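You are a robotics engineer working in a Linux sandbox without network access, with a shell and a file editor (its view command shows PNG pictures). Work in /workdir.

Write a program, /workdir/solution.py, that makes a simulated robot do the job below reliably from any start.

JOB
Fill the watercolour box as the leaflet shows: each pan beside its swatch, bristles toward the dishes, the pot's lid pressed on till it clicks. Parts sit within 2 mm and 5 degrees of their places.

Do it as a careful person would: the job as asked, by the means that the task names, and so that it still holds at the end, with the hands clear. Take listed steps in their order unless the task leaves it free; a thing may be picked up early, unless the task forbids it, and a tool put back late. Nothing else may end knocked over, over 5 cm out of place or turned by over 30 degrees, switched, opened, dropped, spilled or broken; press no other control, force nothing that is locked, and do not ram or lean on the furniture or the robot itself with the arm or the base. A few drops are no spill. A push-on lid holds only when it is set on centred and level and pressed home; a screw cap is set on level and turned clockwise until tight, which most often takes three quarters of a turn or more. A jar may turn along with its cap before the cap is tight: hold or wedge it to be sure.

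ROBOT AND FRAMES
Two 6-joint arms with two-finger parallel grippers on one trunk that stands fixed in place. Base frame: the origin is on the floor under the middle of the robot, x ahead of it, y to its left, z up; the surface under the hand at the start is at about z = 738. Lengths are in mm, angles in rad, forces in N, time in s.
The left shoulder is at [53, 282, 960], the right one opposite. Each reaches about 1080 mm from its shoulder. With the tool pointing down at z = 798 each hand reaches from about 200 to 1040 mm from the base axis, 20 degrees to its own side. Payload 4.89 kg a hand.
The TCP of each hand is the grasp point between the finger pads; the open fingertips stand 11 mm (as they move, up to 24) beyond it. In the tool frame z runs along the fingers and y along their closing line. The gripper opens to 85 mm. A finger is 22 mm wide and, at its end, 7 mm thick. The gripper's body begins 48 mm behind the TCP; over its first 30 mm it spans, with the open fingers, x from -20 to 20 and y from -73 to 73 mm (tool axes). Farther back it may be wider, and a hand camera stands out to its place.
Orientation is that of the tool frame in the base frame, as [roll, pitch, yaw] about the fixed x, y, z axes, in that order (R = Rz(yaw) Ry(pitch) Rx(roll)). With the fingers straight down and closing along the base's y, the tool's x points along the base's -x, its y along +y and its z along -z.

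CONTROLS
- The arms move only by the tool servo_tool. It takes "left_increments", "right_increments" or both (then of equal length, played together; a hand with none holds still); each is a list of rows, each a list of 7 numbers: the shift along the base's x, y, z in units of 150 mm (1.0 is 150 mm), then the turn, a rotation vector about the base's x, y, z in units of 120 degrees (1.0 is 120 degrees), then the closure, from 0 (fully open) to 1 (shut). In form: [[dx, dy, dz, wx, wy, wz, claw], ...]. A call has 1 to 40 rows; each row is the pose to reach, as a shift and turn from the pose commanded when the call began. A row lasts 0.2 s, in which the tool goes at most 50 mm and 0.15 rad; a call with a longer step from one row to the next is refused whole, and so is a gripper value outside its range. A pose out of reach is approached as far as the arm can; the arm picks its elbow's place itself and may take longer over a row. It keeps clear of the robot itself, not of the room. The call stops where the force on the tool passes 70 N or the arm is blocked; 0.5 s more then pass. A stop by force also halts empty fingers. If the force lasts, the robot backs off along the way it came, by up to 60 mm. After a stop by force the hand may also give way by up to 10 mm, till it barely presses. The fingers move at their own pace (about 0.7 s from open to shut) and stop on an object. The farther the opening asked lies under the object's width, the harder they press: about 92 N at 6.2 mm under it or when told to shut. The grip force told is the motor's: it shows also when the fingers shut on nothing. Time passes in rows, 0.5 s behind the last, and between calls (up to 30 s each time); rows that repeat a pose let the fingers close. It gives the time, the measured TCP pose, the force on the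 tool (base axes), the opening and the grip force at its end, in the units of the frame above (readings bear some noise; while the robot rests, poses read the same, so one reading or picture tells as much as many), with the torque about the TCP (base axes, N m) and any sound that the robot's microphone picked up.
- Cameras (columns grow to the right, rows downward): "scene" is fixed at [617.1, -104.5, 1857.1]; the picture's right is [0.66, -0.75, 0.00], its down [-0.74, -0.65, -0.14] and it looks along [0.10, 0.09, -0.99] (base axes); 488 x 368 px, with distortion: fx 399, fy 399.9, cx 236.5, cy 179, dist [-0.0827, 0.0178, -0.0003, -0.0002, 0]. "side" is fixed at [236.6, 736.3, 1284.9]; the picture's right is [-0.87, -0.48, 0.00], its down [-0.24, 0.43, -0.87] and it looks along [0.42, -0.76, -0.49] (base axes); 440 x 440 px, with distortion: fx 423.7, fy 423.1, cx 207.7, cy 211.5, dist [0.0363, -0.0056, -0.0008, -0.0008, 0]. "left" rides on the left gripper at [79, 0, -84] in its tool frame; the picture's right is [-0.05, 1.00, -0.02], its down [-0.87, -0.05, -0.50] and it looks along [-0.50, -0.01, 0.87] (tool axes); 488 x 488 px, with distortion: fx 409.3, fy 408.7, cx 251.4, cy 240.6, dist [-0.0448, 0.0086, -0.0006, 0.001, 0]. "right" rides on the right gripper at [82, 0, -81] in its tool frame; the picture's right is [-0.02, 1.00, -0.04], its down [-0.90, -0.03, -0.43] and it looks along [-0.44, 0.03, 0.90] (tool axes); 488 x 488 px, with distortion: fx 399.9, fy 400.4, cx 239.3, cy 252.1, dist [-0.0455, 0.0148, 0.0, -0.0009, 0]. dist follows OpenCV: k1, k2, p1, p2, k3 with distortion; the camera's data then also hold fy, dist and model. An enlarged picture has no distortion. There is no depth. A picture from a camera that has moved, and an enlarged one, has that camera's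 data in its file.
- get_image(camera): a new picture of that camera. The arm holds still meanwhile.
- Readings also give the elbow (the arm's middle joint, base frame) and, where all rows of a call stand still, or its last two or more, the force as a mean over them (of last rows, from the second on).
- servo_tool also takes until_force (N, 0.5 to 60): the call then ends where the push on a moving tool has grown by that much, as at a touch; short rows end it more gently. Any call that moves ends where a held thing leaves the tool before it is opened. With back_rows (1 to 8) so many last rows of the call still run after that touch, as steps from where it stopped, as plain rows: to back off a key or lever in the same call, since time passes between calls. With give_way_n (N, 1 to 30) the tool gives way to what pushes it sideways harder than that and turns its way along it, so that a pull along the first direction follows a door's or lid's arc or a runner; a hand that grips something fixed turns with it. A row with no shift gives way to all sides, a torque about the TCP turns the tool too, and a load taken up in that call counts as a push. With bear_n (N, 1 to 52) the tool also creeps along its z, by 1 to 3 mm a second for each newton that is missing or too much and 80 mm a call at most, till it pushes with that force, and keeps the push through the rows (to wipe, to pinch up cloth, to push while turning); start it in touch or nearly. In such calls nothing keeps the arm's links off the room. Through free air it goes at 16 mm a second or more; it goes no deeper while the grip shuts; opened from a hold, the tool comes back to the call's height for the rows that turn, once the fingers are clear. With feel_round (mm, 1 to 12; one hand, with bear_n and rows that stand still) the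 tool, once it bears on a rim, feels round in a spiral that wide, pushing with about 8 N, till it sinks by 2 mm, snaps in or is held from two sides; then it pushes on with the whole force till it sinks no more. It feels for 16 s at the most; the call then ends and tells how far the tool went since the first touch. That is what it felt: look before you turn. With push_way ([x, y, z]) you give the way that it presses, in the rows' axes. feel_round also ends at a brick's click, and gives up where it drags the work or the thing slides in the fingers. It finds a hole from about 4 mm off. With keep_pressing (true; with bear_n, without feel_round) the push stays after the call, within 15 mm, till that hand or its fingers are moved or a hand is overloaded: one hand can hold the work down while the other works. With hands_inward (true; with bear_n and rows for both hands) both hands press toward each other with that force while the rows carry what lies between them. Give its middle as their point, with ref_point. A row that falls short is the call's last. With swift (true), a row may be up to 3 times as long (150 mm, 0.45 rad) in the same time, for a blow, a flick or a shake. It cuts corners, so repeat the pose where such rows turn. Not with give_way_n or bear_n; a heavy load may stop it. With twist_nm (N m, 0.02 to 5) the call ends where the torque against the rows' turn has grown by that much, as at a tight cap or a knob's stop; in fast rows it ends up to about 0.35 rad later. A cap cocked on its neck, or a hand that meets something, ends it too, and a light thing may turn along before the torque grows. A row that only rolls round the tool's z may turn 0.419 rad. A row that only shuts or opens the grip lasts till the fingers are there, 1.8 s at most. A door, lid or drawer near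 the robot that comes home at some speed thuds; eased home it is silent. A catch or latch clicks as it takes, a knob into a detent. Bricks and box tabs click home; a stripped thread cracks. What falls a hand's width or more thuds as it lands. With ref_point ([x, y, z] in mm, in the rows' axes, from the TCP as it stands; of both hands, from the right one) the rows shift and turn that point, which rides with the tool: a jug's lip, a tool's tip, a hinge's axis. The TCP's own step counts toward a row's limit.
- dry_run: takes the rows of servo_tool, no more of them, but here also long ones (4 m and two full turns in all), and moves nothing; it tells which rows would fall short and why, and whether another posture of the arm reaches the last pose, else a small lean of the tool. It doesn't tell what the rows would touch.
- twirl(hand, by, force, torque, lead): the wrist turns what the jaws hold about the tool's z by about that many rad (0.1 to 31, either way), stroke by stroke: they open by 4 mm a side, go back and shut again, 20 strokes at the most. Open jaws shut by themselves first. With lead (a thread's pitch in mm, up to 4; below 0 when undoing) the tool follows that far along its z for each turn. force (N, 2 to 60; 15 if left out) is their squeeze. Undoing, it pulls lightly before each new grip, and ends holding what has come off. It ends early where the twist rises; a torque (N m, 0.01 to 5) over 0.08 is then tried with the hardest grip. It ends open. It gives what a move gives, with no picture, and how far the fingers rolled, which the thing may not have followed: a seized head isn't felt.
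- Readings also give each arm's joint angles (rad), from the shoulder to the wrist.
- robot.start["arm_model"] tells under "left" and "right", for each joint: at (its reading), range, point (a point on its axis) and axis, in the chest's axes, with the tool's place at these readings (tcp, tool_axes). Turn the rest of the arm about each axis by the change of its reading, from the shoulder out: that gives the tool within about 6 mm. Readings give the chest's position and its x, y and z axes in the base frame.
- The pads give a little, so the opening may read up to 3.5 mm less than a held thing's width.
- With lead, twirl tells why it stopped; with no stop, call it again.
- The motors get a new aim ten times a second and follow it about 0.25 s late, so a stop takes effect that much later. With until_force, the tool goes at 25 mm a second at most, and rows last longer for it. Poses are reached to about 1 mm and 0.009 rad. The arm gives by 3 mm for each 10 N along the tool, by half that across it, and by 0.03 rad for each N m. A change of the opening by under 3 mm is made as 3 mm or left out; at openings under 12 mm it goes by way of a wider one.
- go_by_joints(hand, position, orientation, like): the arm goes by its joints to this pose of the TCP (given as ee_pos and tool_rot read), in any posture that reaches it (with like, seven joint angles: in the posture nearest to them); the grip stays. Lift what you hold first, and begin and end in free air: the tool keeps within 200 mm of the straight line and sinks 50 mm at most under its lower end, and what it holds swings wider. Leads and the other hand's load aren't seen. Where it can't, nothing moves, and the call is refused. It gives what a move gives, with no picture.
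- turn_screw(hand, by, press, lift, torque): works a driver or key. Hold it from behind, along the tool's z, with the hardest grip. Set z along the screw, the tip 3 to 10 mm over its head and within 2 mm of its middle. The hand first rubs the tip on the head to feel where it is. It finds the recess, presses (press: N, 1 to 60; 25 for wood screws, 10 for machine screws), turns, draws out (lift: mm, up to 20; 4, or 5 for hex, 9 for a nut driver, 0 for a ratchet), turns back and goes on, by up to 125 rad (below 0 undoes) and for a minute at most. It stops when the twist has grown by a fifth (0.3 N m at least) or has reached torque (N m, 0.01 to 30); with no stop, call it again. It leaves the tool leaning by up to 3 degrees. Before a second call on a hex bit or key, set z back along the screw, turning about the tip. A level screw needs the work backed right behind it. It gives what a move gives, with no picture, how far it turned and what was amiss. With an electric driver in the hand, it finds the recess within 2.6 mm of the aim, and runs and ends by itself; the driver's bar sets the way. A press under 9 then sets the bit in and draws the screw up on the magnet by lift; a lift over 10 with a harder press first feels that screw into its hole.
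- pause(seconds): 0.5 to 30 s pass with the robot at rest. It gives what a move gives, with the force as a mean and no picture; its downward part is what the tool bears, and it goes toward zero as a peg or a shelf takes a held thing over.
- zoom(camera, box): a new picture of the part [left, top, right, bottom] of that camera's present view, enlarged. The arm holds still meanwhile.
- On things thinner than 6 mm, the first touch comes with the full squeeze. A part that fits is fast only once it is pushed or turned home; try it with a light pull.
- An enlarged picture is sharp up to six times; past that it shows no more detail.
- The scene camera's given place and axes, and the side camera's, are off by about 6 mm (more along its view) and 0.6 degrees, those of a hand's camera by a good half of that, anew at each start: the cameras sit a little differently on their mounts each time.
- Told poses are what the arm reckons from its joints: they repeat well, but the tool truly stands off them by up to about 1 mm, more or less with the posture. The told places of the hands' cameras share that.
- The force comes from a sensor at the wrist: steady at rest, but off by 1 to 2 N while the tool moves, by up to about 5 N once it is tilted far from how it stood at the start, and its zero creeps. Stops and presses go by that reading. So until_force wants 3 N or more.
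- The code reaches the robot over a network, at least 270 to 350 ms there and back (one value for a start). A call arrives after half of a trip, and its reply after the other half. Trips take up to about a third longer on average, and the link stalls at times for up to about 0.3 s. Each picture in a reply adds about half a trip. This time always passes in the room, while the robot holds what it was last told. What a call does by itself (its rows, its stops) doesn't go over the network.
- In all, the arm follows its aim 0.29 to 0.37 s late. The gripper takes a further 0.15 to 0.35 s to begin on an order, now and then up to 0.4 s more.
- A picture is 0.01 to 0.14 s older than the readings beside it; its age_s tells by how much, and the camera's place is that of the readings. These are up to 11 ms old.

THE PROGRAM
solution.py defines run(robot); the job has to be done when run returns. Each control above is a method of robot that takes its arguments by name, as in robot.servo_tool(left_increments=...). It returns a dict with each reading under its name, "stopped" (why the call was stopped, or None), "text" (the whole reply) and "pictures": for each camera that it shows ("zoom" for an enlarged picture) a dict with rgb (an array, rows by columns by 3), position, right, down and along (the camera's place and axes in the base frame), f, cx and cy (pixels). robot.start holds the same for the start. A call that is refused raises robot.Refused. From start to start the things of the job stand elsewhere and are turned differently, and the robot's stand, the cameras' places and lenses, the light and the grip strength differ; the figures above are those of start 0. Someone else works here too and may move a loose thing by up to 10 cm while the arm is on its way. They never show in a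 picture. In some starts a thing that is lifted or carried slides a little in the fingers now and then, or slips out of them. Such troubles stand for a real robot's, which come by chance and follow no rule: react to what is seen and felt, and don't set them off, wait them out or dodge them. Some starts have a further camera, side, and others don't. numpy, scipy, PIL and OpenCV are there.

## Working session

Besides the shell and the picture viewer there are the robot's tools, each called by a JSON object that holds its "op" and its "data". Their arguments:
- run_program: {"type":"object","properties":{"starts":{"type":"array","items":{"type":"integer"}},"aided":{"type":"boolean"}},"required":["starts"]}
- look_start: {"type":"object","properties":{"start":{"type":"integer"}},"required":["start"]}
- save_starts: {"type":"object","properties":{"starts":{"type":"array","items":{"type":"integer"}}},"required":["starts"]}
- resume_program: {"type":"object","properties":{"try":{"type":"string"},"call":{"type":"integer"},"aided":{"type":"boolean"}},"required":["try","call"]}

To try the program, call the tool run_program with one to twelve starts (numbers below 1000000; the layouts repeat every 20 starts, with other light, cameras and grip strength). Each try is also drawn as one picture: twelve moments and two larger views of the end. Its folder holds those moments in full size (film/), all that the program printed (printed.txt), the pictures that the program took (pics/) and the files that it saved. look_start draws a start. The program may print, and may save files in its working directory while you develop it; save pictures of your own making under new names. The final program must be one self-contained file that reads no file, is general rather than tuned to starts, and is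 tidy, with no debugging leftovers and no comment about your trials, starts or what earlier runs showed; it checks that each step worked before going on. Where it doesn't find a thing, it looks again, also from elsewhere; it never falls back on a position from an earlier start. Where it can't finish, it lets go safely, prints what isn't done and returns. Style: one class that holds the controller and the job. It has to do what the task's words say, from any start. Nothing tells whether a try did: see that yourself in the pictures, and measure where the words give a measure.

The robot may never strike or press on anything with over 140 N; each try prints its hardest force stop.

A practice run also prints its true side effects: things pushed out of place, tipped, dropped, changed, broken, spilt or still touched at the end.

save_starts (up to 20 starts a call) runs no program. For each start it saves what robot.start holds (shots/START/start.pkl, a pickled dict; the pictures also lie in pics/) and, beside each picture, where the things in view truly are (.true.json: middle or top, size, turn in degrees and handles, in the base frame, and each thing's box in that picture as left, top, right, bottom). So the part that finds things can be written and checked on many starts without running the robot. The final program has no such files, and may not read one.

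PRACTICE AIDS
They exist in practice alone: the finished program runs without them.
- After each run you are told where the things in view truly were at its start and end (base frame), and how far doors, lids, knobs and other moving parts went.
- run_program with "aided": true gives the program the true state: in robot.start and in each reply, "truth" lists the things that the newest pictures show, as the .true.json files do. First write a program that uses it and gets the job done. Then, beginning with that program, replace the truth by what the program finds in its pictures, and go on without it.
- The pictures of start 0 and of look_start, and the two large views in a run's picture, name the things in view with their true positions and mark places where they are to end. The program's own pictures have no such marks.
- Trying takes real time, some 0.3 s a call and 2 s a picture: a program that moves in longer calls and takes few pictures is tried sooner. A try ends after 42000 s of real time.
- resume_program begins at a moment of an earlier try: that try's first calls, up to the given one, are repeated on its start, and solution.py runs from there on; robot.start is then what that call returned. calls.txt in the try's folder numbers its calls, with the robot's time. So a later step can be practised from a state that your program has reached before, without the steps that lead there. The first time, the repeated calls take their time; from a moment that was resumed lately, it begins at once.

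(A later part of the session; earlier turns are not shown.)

{"op": "run_program", "data": {"starts": [302,318,336,401,402,403,404,409,410,412,413,414], "aided": false}}

```text
start 302: the program ran to its end; ended at 1419 s after 667 calls; force stops 0; side effects: none; picture: runs/033_start302/film.png
truly, at the start (base frame, mm): pan rail middle [760.0, 328.0, 755.0], turned 87.0 degrees; pan rail middle [678.0, 328.0, 755.0], turned 92.0 degrees; blue paint pan middle [455.0, -105.0, 751.0], turned 103.0 degrees; red paint pan middle [484.0, -273.0, 756.0], turned 159.0 degrees; black paint pan middle [578.0, -157.0, 756.0], turned -7.0 degrees; beige paint pan middle [441.0, -316.0, 748.0], turned -123.0 degrees; yellow paint pan middle [673.0, -220.0, 756.0], turned -122.0 degrees; teal paint pan middle [553.0, -260.0, 756.0], turned 86.0 degrees; pink paint pan middle [592.0, -291.0, 756.0], turned 119.0 degrees; brown paint pan middle [629.0, -337.0, 756.0], turned -1.0 degrees; green paint pan middle [633.0, -170.0, 756.0], turned -92.0 degrees; grey paint pan middle [593.0, -215.0, 756.0], turned -13.0 degrees; orange paint pan middle [660.0, -267.0, 756.0], turned 111.0 degrees; purple paint pan middle [481.0, -201.0, 756.0], turned -16.0 degrees; paint dish middle [751.0, -151.0, 758.0], turned 31.0 degrees; paint dish middle [746.0, -229.0, 758.0], turned -104.0 degrees
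truly, at the end (base frame, mm): pan rail middle [588.0, 73.0, 768.0], turned -92.0 degrees; pan rail middle [682.0, 70.0, 768.0], turned 88.0 degrees; blue paint pan middle [682.0, 84.0, 776.0], turned 88.0 degrees; red paint pan middle [589.0, 87.0, 776.0], turned -92.0 degrees; black paint pan middle [679.0, 0.0, 776.0], turned 87.0 degrees; beige paint pan middle [585.0, 4.0, 776.0], turned -93.0 degrees; yellow paint pan middle [591.0, 143.0, 776.0], turned -93.0 degrees; teal paint pan middle [684.0, 112.0, 776.0], turned -93.0 degrees; pink paint pan middle [588.0, 60.0, 776.0], turned 87.0 degrees; brown paint pan middle [681.0, 56.0, 776.0], turned 88.0 degrees; green paint pan middle [684.0, 139.0, 776.0], turned -92.0 degrees; grey paint pan middle [680.0, 28.0, 776.0], turned 88.0 degrees; orange paint pan middle [590.0, 115.0, 776.0], turned -92.0 degrees; purple paint pan middle [587.0, 32.0, 776.0], turned 87.0 degrees; paint dish middle [629.0, -69.0, 769.0], turned 26.0 degrees; paint dish middle [576.0, -67.0, 769.0], turned -75.0 degrees
#667 t=1418 PRINT The box is filled. cpu 140 calls 667 t 1418.5

start 318: the program ran to its end; ended at 1170 s after 585 calls; force stops 0; side effects: none; picture: runs/033_start318/film.png
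truly, at the start (base frame, mm): pan rail middle [822.0, 357.0, 747.0], turned 64.0 degrees; pan rail middle [709.0, 351.0, 747.0], turned 105.0 degrees; blue paint pan middle [603.0, -227.0, 748.0], turned -92.0 degrees; red paint pan middle [553.0, -193.0, 743.0], turned 83.0 degrees; black paint pan middle [732.0, -118.0, 748.0], turned -143.0 degrees; beige paint pan middle [600.0, -91.0, 748.0], turned 114.0 degrees; yellow paint pan middle [779.0, -277.0, 748.0], turned -59.0 degrees; teal paint pan middle [695.0, -259.0, 748.0], turned -145.0 degrees; pink paint pan middle [752.0, -233.0, 748.0], turned 23.0 degrees; brown paint pan middle [641.0, -341.0, 748.0], turned -48.0 degrees; green paint pan middle [679.0, -302.0, 748.0], turned -33.0 degrees; grey paint pan middle [691.0, -182.0, 748.0], turned -132.0 degrees; orange paint pan middle [750.0, -188.0, 748.0], turned 80.0 degrees; purple paint pan middle [695.0, -130.0, 748.0], turned -121.0 degrees; paint dish middle [800.0, -134.0, 750.0], turned 95.0 degrees; paint dish middle [875.0, -206.0, 750.0], turned -119.0 degrees
truly, at the end (base frame, mm): pan rail middle [655.0, 85.0, 760.0], turned -86.0 degrees; pan rail middle [747.0, 93.0, 760.0], turned 94.0 degrees; blue paint pan middle [746.0, 106.0, 767.0], turned -86.0 degrees; red paint pan middle [654.0, 99.0, 767.0], turned 95.0 degrees; black paint pan middle [752.0, 25.0, 767.0], turned -86.0 degrees; beige paint pan middle [661.0, 17.0, 767.0], turned 94.0 degrees; yellow paint pan middle [650.0, 153.0, 767.0], turned -85.0 degrees; teal paint pan middle [744.0, 134.0, 767.0], turned -86.0 degrees; pink paint pan middle [656.0, 72.0, 767.0], turned 95.0 degrees; brown paint pan middle [748.0, 79.0, 767.0], turned -86.0 degrees; green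 paint pan middle [742.0, 160.0, 767.0], turned -86.0 degrees; grey paint pan middle [750.0, 51.0, 767.0], turned -86.0 degrees; orange paint pan middle [652.0, 126.0, 767.0], turned 94.0 degrees; purple paint pan middle [659.0, 45.0, 767.0], turned -86.0 degrees; paint dish middle [711.0, -49.0, 761.0], turned 105.0 degrees; paint dish middle [661.0, -53.0, 761.0], turned -111.0 degrees
#585 t=1170 PRINT The box is filled. cpu 111 calls 585 t 1169.5

start 336: the program ran to its end; ended at 1298 s after 623 calls; force stops 0; side effects: none; picture: runs/033_start336/film.png
truly, at the start (base frame, mm): pan rail middle [970.0, 356.0, 757.0], turned -110.0 degrees; pan rail middle [843.0, 324.0, 760.0], turned 70.0 degrees; blue paint pan middle [582.0, -114.0, 752.0], turned -23.0 degrees; red paint pan middle [605.0, -198.0, 752.0], turned 18.0 degrees; black paint pan middle [680.0, -236.0, 761.0], turned 87.0 degrees; beige paint pan middle [610.0, -274.0, 752.0], turned -169.0 degrees; yellow paint pan middle [792.0, -258.0, 761.0], turned -22.0 degrees; teal paint pan middle [762.0, -202.0, 761.0], turned -130.0 degrees; pink paint pan middle [816.0, -202.0, 761.0], turned -151.0 degrees; brown paint pan middle [775.0, -305.0, 761.0], turned 100.0 degrees; green paint pan middle [832.0, -302.0, 761.0], turned 27.0 degrees; grey paint pan middle [806.0, -134.0, 761.0], turned -102.0 degrees; orange paint pan middle [750.0, -151.0, 761.0], turned -81.0 degrees; purple paint pan middle [738.0, -257.0, 761.0], turned 121.0 degrees; paint dish middle [898.0, -156.0, 763.0], turned 29.0 degrees; paint dish middle [880.0, -223.0, 763.0], turned 132.0 degrees
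truly, at the end (base frame, mm): pan rail middle [747.0, 83.0, 773.0], turned 89.0 degrees; pan rail middle [835.0, 80.0, 773.0], turned -91.0 degrees; blue paint pan middle [835.0, 93.0, 780.0], turned -92.0 degrees; red paint pan middle [747.0, 96.0, 780.0], turned -92.0 degrees; black paint pan middle [833.0, 14.0, 780.0], turned 88.0 degrees; beige paint pan middle [745.0, 17.0, 780.0], turned -92.0 degrees; yellow paint pan middle [749.0, 148.0, 780.0], turned -92.0 degrees; teal paint pan middle [837.0, 120.0, 780.0], turned -91.0 degrees; pink paint pan middle [747.0, 70.0, 780.0], turned -91.0 degrees; brown paint pan middle [835.0, 67.0, 780.0], turned 89.0 degrees; green paint pan middle [837.0, 146.0, 780.0], turned 89.0 degrees; grey paint pan middle [834.0, 41.0, 780.0], turned -92.0 degrees; orange paint pan middle [748.0, 122.0, 780.0], turned -91.0 degrees; purple paint pan middle [745.0, 44.0, 780.0], turned -91.0 degrees; paint dish middle [788.0, -51.0, 773.0], turned 29.0 degrees; paint dish middle [739.0, -51.0, 773.0], turned 139.0 degrees
#623 t=1298 PRINT The box is filled. cpu 127 calls 623 t 1298.3

start 401: the program ran to its end; ended at 1223 s after 619 calls; force stops 0; side effects: none; picture: runs/033_start401/film.png
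truly, at the start (base frame, mm): pan rail middle [952.0, 240.0, 753.0], turned -110.0 degrees; pan rail middle [838.0, 187.0, 753.0], turned 77.0 degrees; blue paint pan middle [801.0, -310.0, 754.0], turned 134.0 degrees; red paint pan middle [656.0, -227.0, 754.0], turned -39.0 degrees; black paint pan middle [718.0, -423.0, 754.0], turned -48.0 degrees; beige paint pan middle [704.0, -505.0, 746.0], turned -79.0 degrees; yellow paint pan middle [680.0, -317.0, 754.0], turned 118.0 degrees; teal paint pan middle [654.0, -385.0, 754.0], turned -16.0 degrees; pink paint pan middle [852.0, -418.0, 754.0], turned -83.0 degrees; brown paint pan middle [740.0, -455.0, 754.0], turned 42.0 degrees; green paint pan middle [754.0, -270.0, 754.0], turned 149.0 degrees; grey paint pan middle [741.0, -336.0, 754.0], turned 89.0 degrees; orange paint pan middle [819.0, -471.0, 754.0], turned -16.0 degrees; purple paint pan middle [801.0, -364.0, 754.0], turned 19.0 degrees; paint dish middle [881.0, -318.0, 756.0], turned -8.0 degrees; paint dish middle [916.0, -418.0, 756.0], turned -175.0 degrees
truly, at the end (base frame, mm): pan rail middle [743.0, -60.0, 766.0], turned 88.0 degrees; pan rail middle [835.0, -63.0, 766.0], turned -92.0 degrees; blue paint pan middle [835.0, -49.0, 773.0], turned -92.0 degrees; red paint pan middle [744.0, -46.0, 773.0], turned 89.0 degrees; black paint pan middle [833.0, -131.0, 773.0], turned 88.0 degrees; beige paint pan middle [741.0, -128.0, 773.0], turned 88.0 degrees; yellow paint pan middle [745.0, 8.0, 773.0], turned 88.0 degrees; teal paint pan middle [836.0, -22.0, 773.0], turned 89.0 degrees; pink paint pan middle [743.0, -74.0, 773.0], turned -92.0 degrees; brown paint pan middle [835.0, -76.0, 773.0], turned 88.0 degrees; green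 paint pan middle [837.0, 5.0, 773.0], turned 89.0 degrees; grey paint pan middle [834.0, -103.0, 773.0], turned -92.0 degrees; orange paint pan middle [745.0, -19.0, 773.0], turned 88.0 degrees; purple paint pan middle [742.0, -101.0, 773.0], turned 89.0 degrees; paint dish middle [785.0, -200.0, 767.0], turned 13.0 degrees; paint dish middle [734.0, -199.0, 767.0], turned -148.0 degrees
#619 t=1223 PRINT The box is filled. cpu 103 calls 619 t 1222.7

start 402: the program ran to its end; ended at 1393 s after 648 calls; force stops 0; side effects: none; picture: runs/033_start402/film.png
truly, at the start (base frame, mm): pan rail middle [760.0, 328.0, 755.0], turned 87.0 degrees; pan rail middle [678.0, 328.0, 755.0], turned 92.0 degrees; blue paint pan middle [455.0, -105.0, 751.0], turned 104.0 degrees; red paint pan middle [484.0, -273.0, 756.0], turned 159.0 degrees; black paint pan middle [578.0, -157.0, 756.0], turned -7.0 degrees; beige paint pan middle [445.0, -318.0, 748.0], turned -160.0 degrees; yellow paint pan middle [673.0, -220.0, 756.0], turned -122.0 degrees; teal paint pan middle [553.0, -260.0, 756.0], turned 86.0 degrees; pink paint pan middle [592.0, -291.0, 756.0], turned 119.0 degrees; brown paint pan middle [629.0, -337.0, 756.0], turned -1.0 degrees; green paint pan middle [633.0, -170.0, 756.0], turned -92.0 degrees; grey paint pan middle [593.0, -215.0, 756.0], turned -13.0 degrees; orange paint pan middle [660.0, -267.0, 756.0], turned 111.0 degrees; purple paint pan middle [481.0, -201.0, 756.0], turned -16.0 degrees; paint dish middle [751.0, -151.0, 758.0], turned 31.0 degrees; paint dish middle [746.0, -229.0, 758.0], turned -104.0 degrees
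truly, at the end (base frame, mm): pan rail middle [598.0, 72.0, 768.0], turned -92.0 degrees; pan rail middle [691.0, 69.0, 768.0], turned 88.0 degrees; blue paint pan middle [691.0, 83.0, 776.0], turned 88.0 degrees; red paint pan middle [598.0, 86.0, 776.0], turned -92.0 degrees; black paint pan middle [688.0, -1.0, 776.0], turned 88.0 degrees; beige paint pan middle [596.0, 2.0, 776.0], turned -91.0 degrees; yellow paint pan middle [600.0, 141.0, 776.0], turned -92.0 degrees; teal paint pan middle [692.0, 111.0, 776.0], turned -92.0 degrees; pink paint pan middle [597.0, 58.0, 776.0], turned 88.0 degrees; brown paint pan middle [690.0, 55.0, 776.0], turned 88.0 degrees; green paint pan middle [693.0, 139.0, 776.0], turned -92.0 degrees; grey paint pan middle [689.0, 27.0, 776.0], turned 88.0 degrees; orange paint pan middle [599.0, 114.0, 776.0], turned -92.0 degrees; purple paint pan middle [597.0, 31.0, 776.0], turned 88.0 degrees; paint dish middle [640.0, -71.0, 769.0], turned 39.0 degrees; paint dish middle [586.0, -69.0, 769.0], turned -73.0 degrees
#648 t=1393 PRINT The box is filled. cpu 183 calls 648 t 1393.2

start 403: the program ran to its end; ended at 1211 s after 597 calls; force stops 0; side effects: none; picture: runs/033_start403/film.png
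truly, at the start (base frame, mm): pan rail middle [793.0, 374.0, 763.0], turned 104.0 degrees; pan rail middle [691.0, 371.0, 763.0], turned 111.0 degrees; blue paint pan middle [545.0, -178.0, 754.0], turned -97.0 degrees; red paint pan middle [558.0, -247.0, 754.0], turned 163.0 degrees; black paint pan middle [560.0, -370.0, 754.0], turned -151.0 degrees; beige paint pan middle [772.0, -267.0, 764.0], turned 13.0 degrees; yellow paint pan middle [748.0, -228.0, 764.0], turned -48.0 degrees; teal paint pan middle [616.0, -394.0, 764.0], turned -30.0 degrees; pink paint pan middle [707.0, -262.0, 764.0], turned 112.0 degrees; brown paint pan middle [753.0, -314.0, 764.0], turned 70.0 degrees; green paint pan middle [702.0, -313.0, 764.0], turned -56.0 degrees; grey paint pan middle [673.0, -227.0, 764.0], turned -116.0 degrees; orange paint pan middle [715.0, -376.0, 764.0], turned 135.0 degrees; purple paint pan middle [727.0, -433.0, 756.0], turned 128.0 degrees; paint dish middle [850.0, -201.0, 766.0], turned 172.0 degrees; paint dish middle [855.0, -289.0, 766.0], turned -175.0 degrees
truly, at the end (base frame, mm): pan rail middle [754.0, 25.0, 776.0], turned 97.0 degrees; pan rail middle [662.0, 14.0, 776.0], turned 97.0 degrees; blue paint pan middle [752.0, 39.0, 784.0], turned -83.0 degrees; red paint pan middle [660.0, 28.0, 784.0], turned -83.0 degrees; black paint pan middle [762.0, -43.0, 784.0], turned -83.0 degrees; beige paint pan middle [670.0, -55.0, 784.0], turned 97.0 degrees; yellow paint pan middle [654.0, 83.0, 784.0], turned -83.0 degrees; teal paint pan middle [749.0, 66.0, 784.0], turned 97.0 degrees; pink paint pan middle [664.0, 1.0, 784.0], turned 97.0 degrees; brown paint pan middle [755.0, 12.0, 784.0], turned 97.0 degrees; green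 paint pan middle [746.0, 93.0, 784.0], turned -83.0 degrees; grey paint pan middle [758.0, -16.0, 784.0], turned -83.0 degrees; orange paint pan middle [657.0, 56.0, 784.0], turned -83.0 degrees; purple paint pan middle [667.0, -27.0, 784.0], turned -83.0 degrees; paint dish middle [724.0, -119.0, 777.0], turned 167.0 degrees; paint dish middle [672.0, -125.0, 777.0], turned -174.0 degrees
#597 t=1211 PRINT The box is filled. cpu 140 calls 597 t 1211.0

start 404: the program ran to its end; ended at 1176 s after 560 calls; force stops 0; side effects: none; picture: runs/033_start404/film.png
truly, at the start (base frame, mm): pan rail middle [803.0, 438.0, 761.0], turned -42.0 degrees; pan rail middle [671.0, 447.0, 762.0], turned -55.0 degrees; blue paint pan middle [649.0, -145.0, 763.0], turned -27.0 degrees; red paint pan middle [499.0, -137.0, 758.0], turned 127.0 degrees; black paint pan middle [627.0, -264.0, 763.0], turned -132.0 degrees; beige paint pan middle [493.0, -250.0, 753.0], turned 61.0 degrees; yellow paint pan middle [685.0, -197.0, 763.0], turned -97.0 degrees; teal paint pan middle [588.0, -131.0, 763.0], turned 52.0 degrees; pink paint pan middle [610.0, -176.0, 763.0], turned 139.0 degrees; brown paint pan middle [632.0, -78.0, 763.0], turned 17.0 degrees; green paint pan middle [684.0, -51.0, 763.0], turned -31.0 degrees; grey paint pan middle [528.0, -43.0, 763.0], turned -98.0 degrees; orange paint pan middle [698.0, -135.0, 763.0], turned 103.0 degrees; purple paint pan middle [690.0, -258.0, 763.0], turned 58.0 degrees; paint dish middle [754.0, -117.0, 765.0], turned 176.0 degrees; paint dish middle [766.0, -189.0, 765.0], turned 100.0 degrees
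truly, at the end (base frame, mm): pan rail middle [606.0, 154.0, 775.0], turned -86.0 degrees; pan rail middle [700.0, 161.0, 775.0], turned -86.0 degrees; blue paint pan middle [699.0, 174.0, 783.0], turned -86.0 degrees; red paint pan middle [605.0, 168.0, 783.0], turned 94.0 degrees; black paint pan middle [705.0, 92.0, 783.0], turned -86.0 degrees; beige paint pan middle [611.0, 85.0, 783.0], turned 94.0 degrees; yellow paint pan middle [601.0, 224.0, 783.0], turned -86.0 degrees; teal paint pan middle [698.0, 202.0, 783.0], turned 93.0 degrees; pink paint pan middle [607.0, 141.0, 783.0], turned 94.0 degrees; brown paint pan middle [702.0, 147.0, 783.0], turned 94.0 degrees; green paint pan middle [695.0, 231.0, 783.0], turned -87.0 degrees; grey paint pan middle [703.0, 119.0, 783.0], turned -86.0 degrees; orange paint pan middle [604.0, 196.0, 783.0], turned 94.0 degrees; purple paint pan middle [610.0, 113.0, 783.0], turned 94.0 degrees; paint dish middle [663.0, 17.0, 776.0], turned 177.0 degrees; paint dish middle [610.0, 13.0, 776.0], turned 126.0 degrees
#560 t=1176 PRINT The box is filled. cpu 132 calls 560 t 1175.5

start 409: the program ran to its end; ended at 1166 s after 566 calls; force stops 0; side effects: none; picture: runs/033_start409/film.png
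truly, at the start (base frame, mm): pan rail middle [846.0, 195.0, 763.0], turned -44.0 degrees; pan rail middle [721.0, 212.0, 763.0], turned 84.0 degrees; blue paint pan middle [454.0, -206.0, 754.0], turned 170.0 degrees; red paint pan middle [425.0, -337.0, 754.0], turned -161.0 degrees; black paint pan middle [458.0, -371.0, 754.0], turned 162.0 degrees; beige paint pan middle [603.0, -366.0, 764.0], turned -166.0 degrees; yellow paint pan middle [584.0, -244.0, 764.0], turned -117.0 degrees; teal paint pan middle [668.0, -437.0, 764.0], turned -138.0 degrees; pink paint pan middle [684.0, -262.0, 764.0], turned -46.0 degrees; brown paint pan middle [609.0, -305.0, 764.0], turned 175.0 degrees; green paint pan middle [680.0, -323.0, 764.0], turned -161.0 degrees; grey paint pan middle [574.0, -441.0, 764.0], turned 21.0 degrees; orange paint pan middle [654.0, -391.0, 764.0], turned -19.0 degrees; purple paint pan middle [528.0, -400.0, 764.0], turned 129.0 degrees; paint dish middle [732.0, -307.0, 766.0], turned -106.0 degrees; paint dish middle [743.0, -410.0, 766.0], turned 132.0 degrees
truly, at the end (base frame, mm): pan rail middle [619.0, -35.0, 776.0], turned -95.0 degrees; pan rail middle [710.0, -42.0, 776.0], turned -95.0 degrees; blue paint pan middle [712.0, -28.0, 783.0], turned -95.0 degrees; red paint pan middle [620.0, -21.0, 783.0], turned -95.0 degrees; black paint pan middle [705.0, -110.0, 783.0], turned -95.0 degrees; beige paint pan middle [613.0, -103.0, 783.0], turned -95.0 degrees; yellow paint pan middle [625.0, 33.0, 783.0], turned -95.0 degrees; teal paint pan middle [714.0, -1.0, 783.0], turned -95.0 degrees; pink paint pan middle [618.0, -48.0, 783.0], turned -95.0 degrees; brown paint pan middle [709.0, -56.0, 783.0], turned 86.0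 degrees; green paint pan middle [716.0, 26.0, 783.0], turned -95.0 degrees; grey paint pan middle [707.0, -83.0, 783.0], turned 85.0 degrees; orange paint pan middle [622.0, 6.0, 783.0], turned 85.0 degrees; purple paint pan middle [616.0, -76.0, 783.0], turned -94.0 degrees; paint dish middle [654.0, -177.0, 777.0], turned -88.0 degrees; paint dish middle [602.0, -173.0, 777.0], turned 150.0 degrees
#566 t=1165 PRINT The box is filled. cpu 102 calls 566 t 1165.4

start 410: the program ran to its end; ended at 1230 s after 585 calls; force stops 0; side effects: none; picture: runs/033_start410/film.png
truly, at the start (base frame, mm): pan rail middle [945.0, 323.0, 745.0], turned 151.0 degrees; pan rail middle [796.0, 389.0, 747.0], turned -61.0 degrees; blue paint pan middle [774.0, -397.0, 748.0], turned -58.0 degrees; red paint pan middle [628.0, -249.0, 738.0], turned 5.0 degrees; black paint pan middle [617.0, -333.0, 740.0], turned -148.0 degrees; beige paint pan middle [633.0, -389.0, 744.0], turned 123.0 degrees; yellow paint pan middle [806.0, -320.0, 748.0], turned 143.0 degrees; teal paint pan middle [775.0, -194.0, 748.0], turned -157.0 degrees; pink paint pan middle [832.0, -276.0, 748.0], turned 62.0 degrees; brown paint pan middle [746.0, -324.0, 748.0], turned -4.0 degrees; green paint pan middle [879.0, -381.0, 748.0], turned 99.0 degrees; grey paint pan middle [744.0, -269.0, 748.0], turned -175.0 degrees; orange paint pan middle [654.0, -117.0, 748.0], turned -54.0 degrees; purple paint pan middle [837.0, -193.0, 748.0], turned -35.0 degrees; paint dish middle [922.0, -119.0, 750.0], turned -8.0 degrees; paint dish middle [903.0, -316.0, 750.0], turned -15.0 degrees
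truly, at the end (base frame, mm): pan rail middle [826.0, 39.0, 760.0], turned 94.0 degrees; pan rail middle [732.0, 33.0, 760.0], turned -87.0 degrees; blue paint pan middle [825.0, 53.0, 768.0], turned 94.0 degrees; red paint pan middle [731.0, 47.0, 768.0], turned 94.0 degrees; black paint pan middle [831.0, -31.0, 768.0], turned -87.0 degrees; beige paint pan middle [736.0, -37.0, 768.0], turned -86.0 degrees; yellow paint pan middle [728.0, 102.0, 768.0], turned 93.0 degrees; teal paint pan middle [824.0, 81.0, 768.0], turned -87.0 degrees; pink paint pan middle [734.0, 19.0, 768.0], turned 93.0 degrees; brown paint pan middle [827.0, 24.0, 768.0], turned -87.0 degrees; green paint pan middle [822.0, 108.0, 768.0], turned 94.0 degrees; grey paint pan middle [829.0, -3.0, 768.0], turned -87.0 degrees; orange paint pan middle [730.0, 75.0, 768.0], turned 93.0 degrees; purple paint pan middle [735.0, -9.0, 768.0], turned 94.0 degrees; paint dish middle [788.0, -105.0, 761.0], turned 8.0 degrees; paint dish middle [736.0, -109.0, 761.0], turned 12.0 degrees
#585 t=1230 PRINT The box is filled. cpu 115 calls 585 t 1230.1

start 412: the program ran to its end; ended at 1234 s after 608 calls; force stops 0; side effects: none; picture: runs/033_start412/film.png
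truly, at the start (base frame, mm): pan rail middle [816.0, 122.0, 755.0], turned 96.0 degrees; pan rail middle [719.0, 101.0, 755.0], turned 83.0 degrees; blue paint pan middle [459.0, -351.0, 746.0], turned -128.0 degrees; red paint pan middle [596.0, -430.0, 756.0], turned 42.0 degrees; black paint pan middle [471.0, -464.0, 746.0], turned 39.0 degrees; beige paint pan middle [490.0, -509.0, 751.0], turned 90.0 degrees; yellow paint pan middle [694.0, -388.0, 756.0], turned 107.0 degrees; teal paint pan middle [640.0, -482.0, 756.0], turned -63.0 degrees; pink paint pan middle [642.0, -364.0, 756.0], turned 30.0 degrees; brown paint pan middle [702.0, -462.0, 756.0], turned 11.0 degrees; green paint pan middle [685.0, -343.0, 756.0], turned -163.0 degrees; grey paint pan middle [595.0, -329.0, 756.0], turned 50.0 degrees; orange paint pan middle [516.0, -392.0, 756.0], turned -155.0 degrees; purple paint pan middle [706.0, -554.0, 746.0], turned -135.0 degrees; paint dish middle [767.0, -378.0, 758.0], turned 56.0 degrees; paint dish middle [773.0, -494.0, 758.0], turned 16.0 degrees
truly, at the end (base frame, mm): pan rail middle [637.0, -105.0, 767.0], turned 86.0 degrees; pan rail middle [724.0, -111.0, 767.0], turned -94.0 degrees; blue paint pan middle [725.0, -98.0, 774.0], turned -94.0 degrees; red paint pan middle [638.0, -92.0, 774.0], turned 86.0 degrees; black paint pan middle [720.0, -176.0, 774.0], turned 86.0 degrees; beige paint pan middle [632.0, -170.0, 774.0], turned -94.0 degrees; yellow paint pan middle [642.0, -39.0, 774.0], turned 86.0 degrees; teal paint pan middle [727.0, -72.0, 774.0], turned 86.0 degrees; pink paint pan middle [637.0, -118.0, 774.0], turned 85.0 degrees; brown paint pan middle [724.0, -124.0, 774.0], turned 85.0 degrees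; green paint pan middle [730.0, -46.0, 774.0], turned -95.0 degrees; grey paint pan middle [721.0, -150.0, 774.0], turned 85.0 degrees; orange paint pan middle [640.0, -65.0, 774.0], turned -94.0 degrees; purple paint pan middle [634.0, -144.0, 774.0], turned -94.0 degrees; paint dish middle [671.0, -241.0, 768.0], turned 81.0 degrees; paint dish middle [622.0, -236.0, 768.0], turned 39.0 degrees
#608 t=1234 PRINT The box is filled. cpu 251 calls 608 t 1234.2

start 413: the program ran to its end; ended at 1251 s after 583 calls; force stops 0; side effects: none; picture: runs/033_start413/film.png
truly, at the start (base frame, mm): pan rail middle [808.0, 222.0, 751.0], turned 150.0 degrees; pan rail middle [688.0, 141.0, 751.0], turned 88.0 degrees; blue paint pan middle [682.0, -504.0, 752.0], turned 58.0 degrees; red paint pan middle [436.0, -376.0, 742.0], turned 1.0 degrees; black paint pan middle [425.0, -446.0, 742.0], turned 57.0 degrees; beige paint pan middle [535.0, -522.0, 752.0], turned 28.0 degrees; yellow paint pan middle [627.0, -318.0, 752.0], turned -126.0 degrees; teal paint pan middle [569.0, -424.0, 752.0], turned 54.0 degrees; pink paint pan middle [597.0, -372.0, 752.0], turned 137.0 degrees; brown paint pan middle [582.0, -511.0, 752.0], turned 172.0 degrees; green paint pan middle [669.0, -367.0, 752.0], turned -12.0 degrees; grey paint pan middle [486.0, -366.0, 752.0], turned 176.0 degrees; orange paint pan middle [586.0, -320.0, 752.0], turned -12.0 degrees; purple paint pan middle [648.0, -440.0, 752.0], turned -168.0 degrees; paint dish middle [741.0, -337.0, 754.0], turned -89.0 degrees; paint dish middle [757.0, -450.0, 754.0], turned -14.0 degrees
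truly, at the end (base frame, mm): pan rail middle [589.0, -103.0, 764.0], turned 88.0 degrees; pan rail middle [682.0, -106.0, 764.0], turned 88.0 degrees; blue paint pan middle [683.0, -92.0, 772.0], turned 88.0 degrees; red paint pan middle [590.0, -89.0, 772.0], turned 88.0 degrees; black paint pan middle [680.0, -174.0, 772.0], turned 88.0 degrees; beige paint pan middle [587.0, -171.0, 772.0], turned 88.0 degrees; yellow paint pan middle [592.0, -34.0, 772.0], turned -92.0 degrees; teal paint pan middle [684.0, -64.0, 772.0], turned 88.0 degrees; pink paint pan middle [589.0, -116.0, 772.0], turned 88.0 degrees; brown paint pan middle [682.0, -120.0, 772.0], turned -92.0 degrees; green paint pan middle [685.0, -37.0, 772.0], turned -92.0 degrees; grey paint pan middle [681.0, -147.0, 772.0], turned -92.0 degrees; orange paint pan middle [591.0, -61.0, 772.0], turned 88.0 degrees; purple paint pan middle [588.0, -144.0, 772.0], turned -92.0 degrees; paint dish middle [630.0, -244.0, 765.0], turned -76.0 degrees; paint dish middle [579.0, -242.0, 765.0], turned 10.0 degrees
#583 t=1250 PRINT The box is filled. cpu 200 calls 583 t 1250.5

start 414: the program ran to its end; ended at 1246 s after 578 calls; force stops 0; side effects: none; picture: runs/033_start414/film.png
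truly, at the start (base frame, mm): pan rail middle [870.0, 221.0, 754.0], turned 89.0 degrees; pan rail middle [799.0, 220.0, 754.0], turned 87.0 degrees; blue paint pan middle [630.0, -236.0, 745.0], turned 163.0 degrees; red paint pan middle [650.0, -343.0, 750.0], turned -58.0 degrees; black paint pan middle [830.0, -280.0, 754.0], turned -100.0 degrees; beige paint pan middle [611.0, -426.0, 745.0], turned 78.0 degrees; yellow paint pan middle [802.0, -359.0, 754.0], turned 15.0 degrees; teal paint pan middle [757.0, -303.0, 754.0], turned -91.0 degrees; pink paint pan middle [740.0, -253.0, 754.0], turned 146.0 degrees; brown paint pan middle [770.0, -460.0, 747.0], turned -97.0 degrees; green paint pan middle [845.0, -224.0, 754.0], turned 121.0 degrees; grey paint pan middle [850.0, -347.0, 754.0], turned -50.0 degrees; orange paint pan middle [687.0, -375.0, 754.0], turned 69.0 degrees; purple paint pan middle [834.0, -455.0, 745.0], turned 26.0 degrees; paint dish middle [914.0, -245.0, 756.0], turned 147.0 degrees; paint dish middle [921.0, -350.0, 756.0], turned -17.0 degrees
truly, at the end (base frame, mm): pan rail middle [747.0, -30.0, 766.0], turned -86.0 degrees; pan rail middle [835.0, -23.0, 766.0], turned -86.0 degrees; blue paint pan middle [834.0, -9.0, 773.0], turned -86.0 degrees; red paint pan middle [746.0, -17.0, 773.0], turned 94.0 degrees; black paint pan middle [840.0, -88.0, 773.0], turned -86.0 degrees; beige paint pan middle [752.0, -95.0, 773.0], turned -86.0 degrees; yellow paint pan middle [742.0, 36.0, 773.0], turned 94.0 degrees; teal paint pan middle [832.0, 17.0, 773.0], turned 94.0 degrees; pink paint pan middle [748.0, -43.0, 773.0], turned 94.0 degrees; brown paint pan middle [835.0, -36.0, 773.0], turned 94.0 degrees; green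 paint pan middle [830.0, 43.0, 773.0], turned 94.0 degrees; grey paint pan middle [838.0, -62.0, 773.0], turned 94.0 degrees; orange paint pan middle [744.0, 9.0, 773.0], turned 95.0 degrees; purple paint pan middle [749.0, -69.0, 773.0], turned 94.0 degrees; paint dish middle [800.0, -159.0, 767.0], turned 151.0 degrees; paint dish middle [751.0, -163.0, 767.0], turned -6.0 degrees
#578 t=1246 PRINT The box is filled. cpu 149 calls 578 t 1245.9
```

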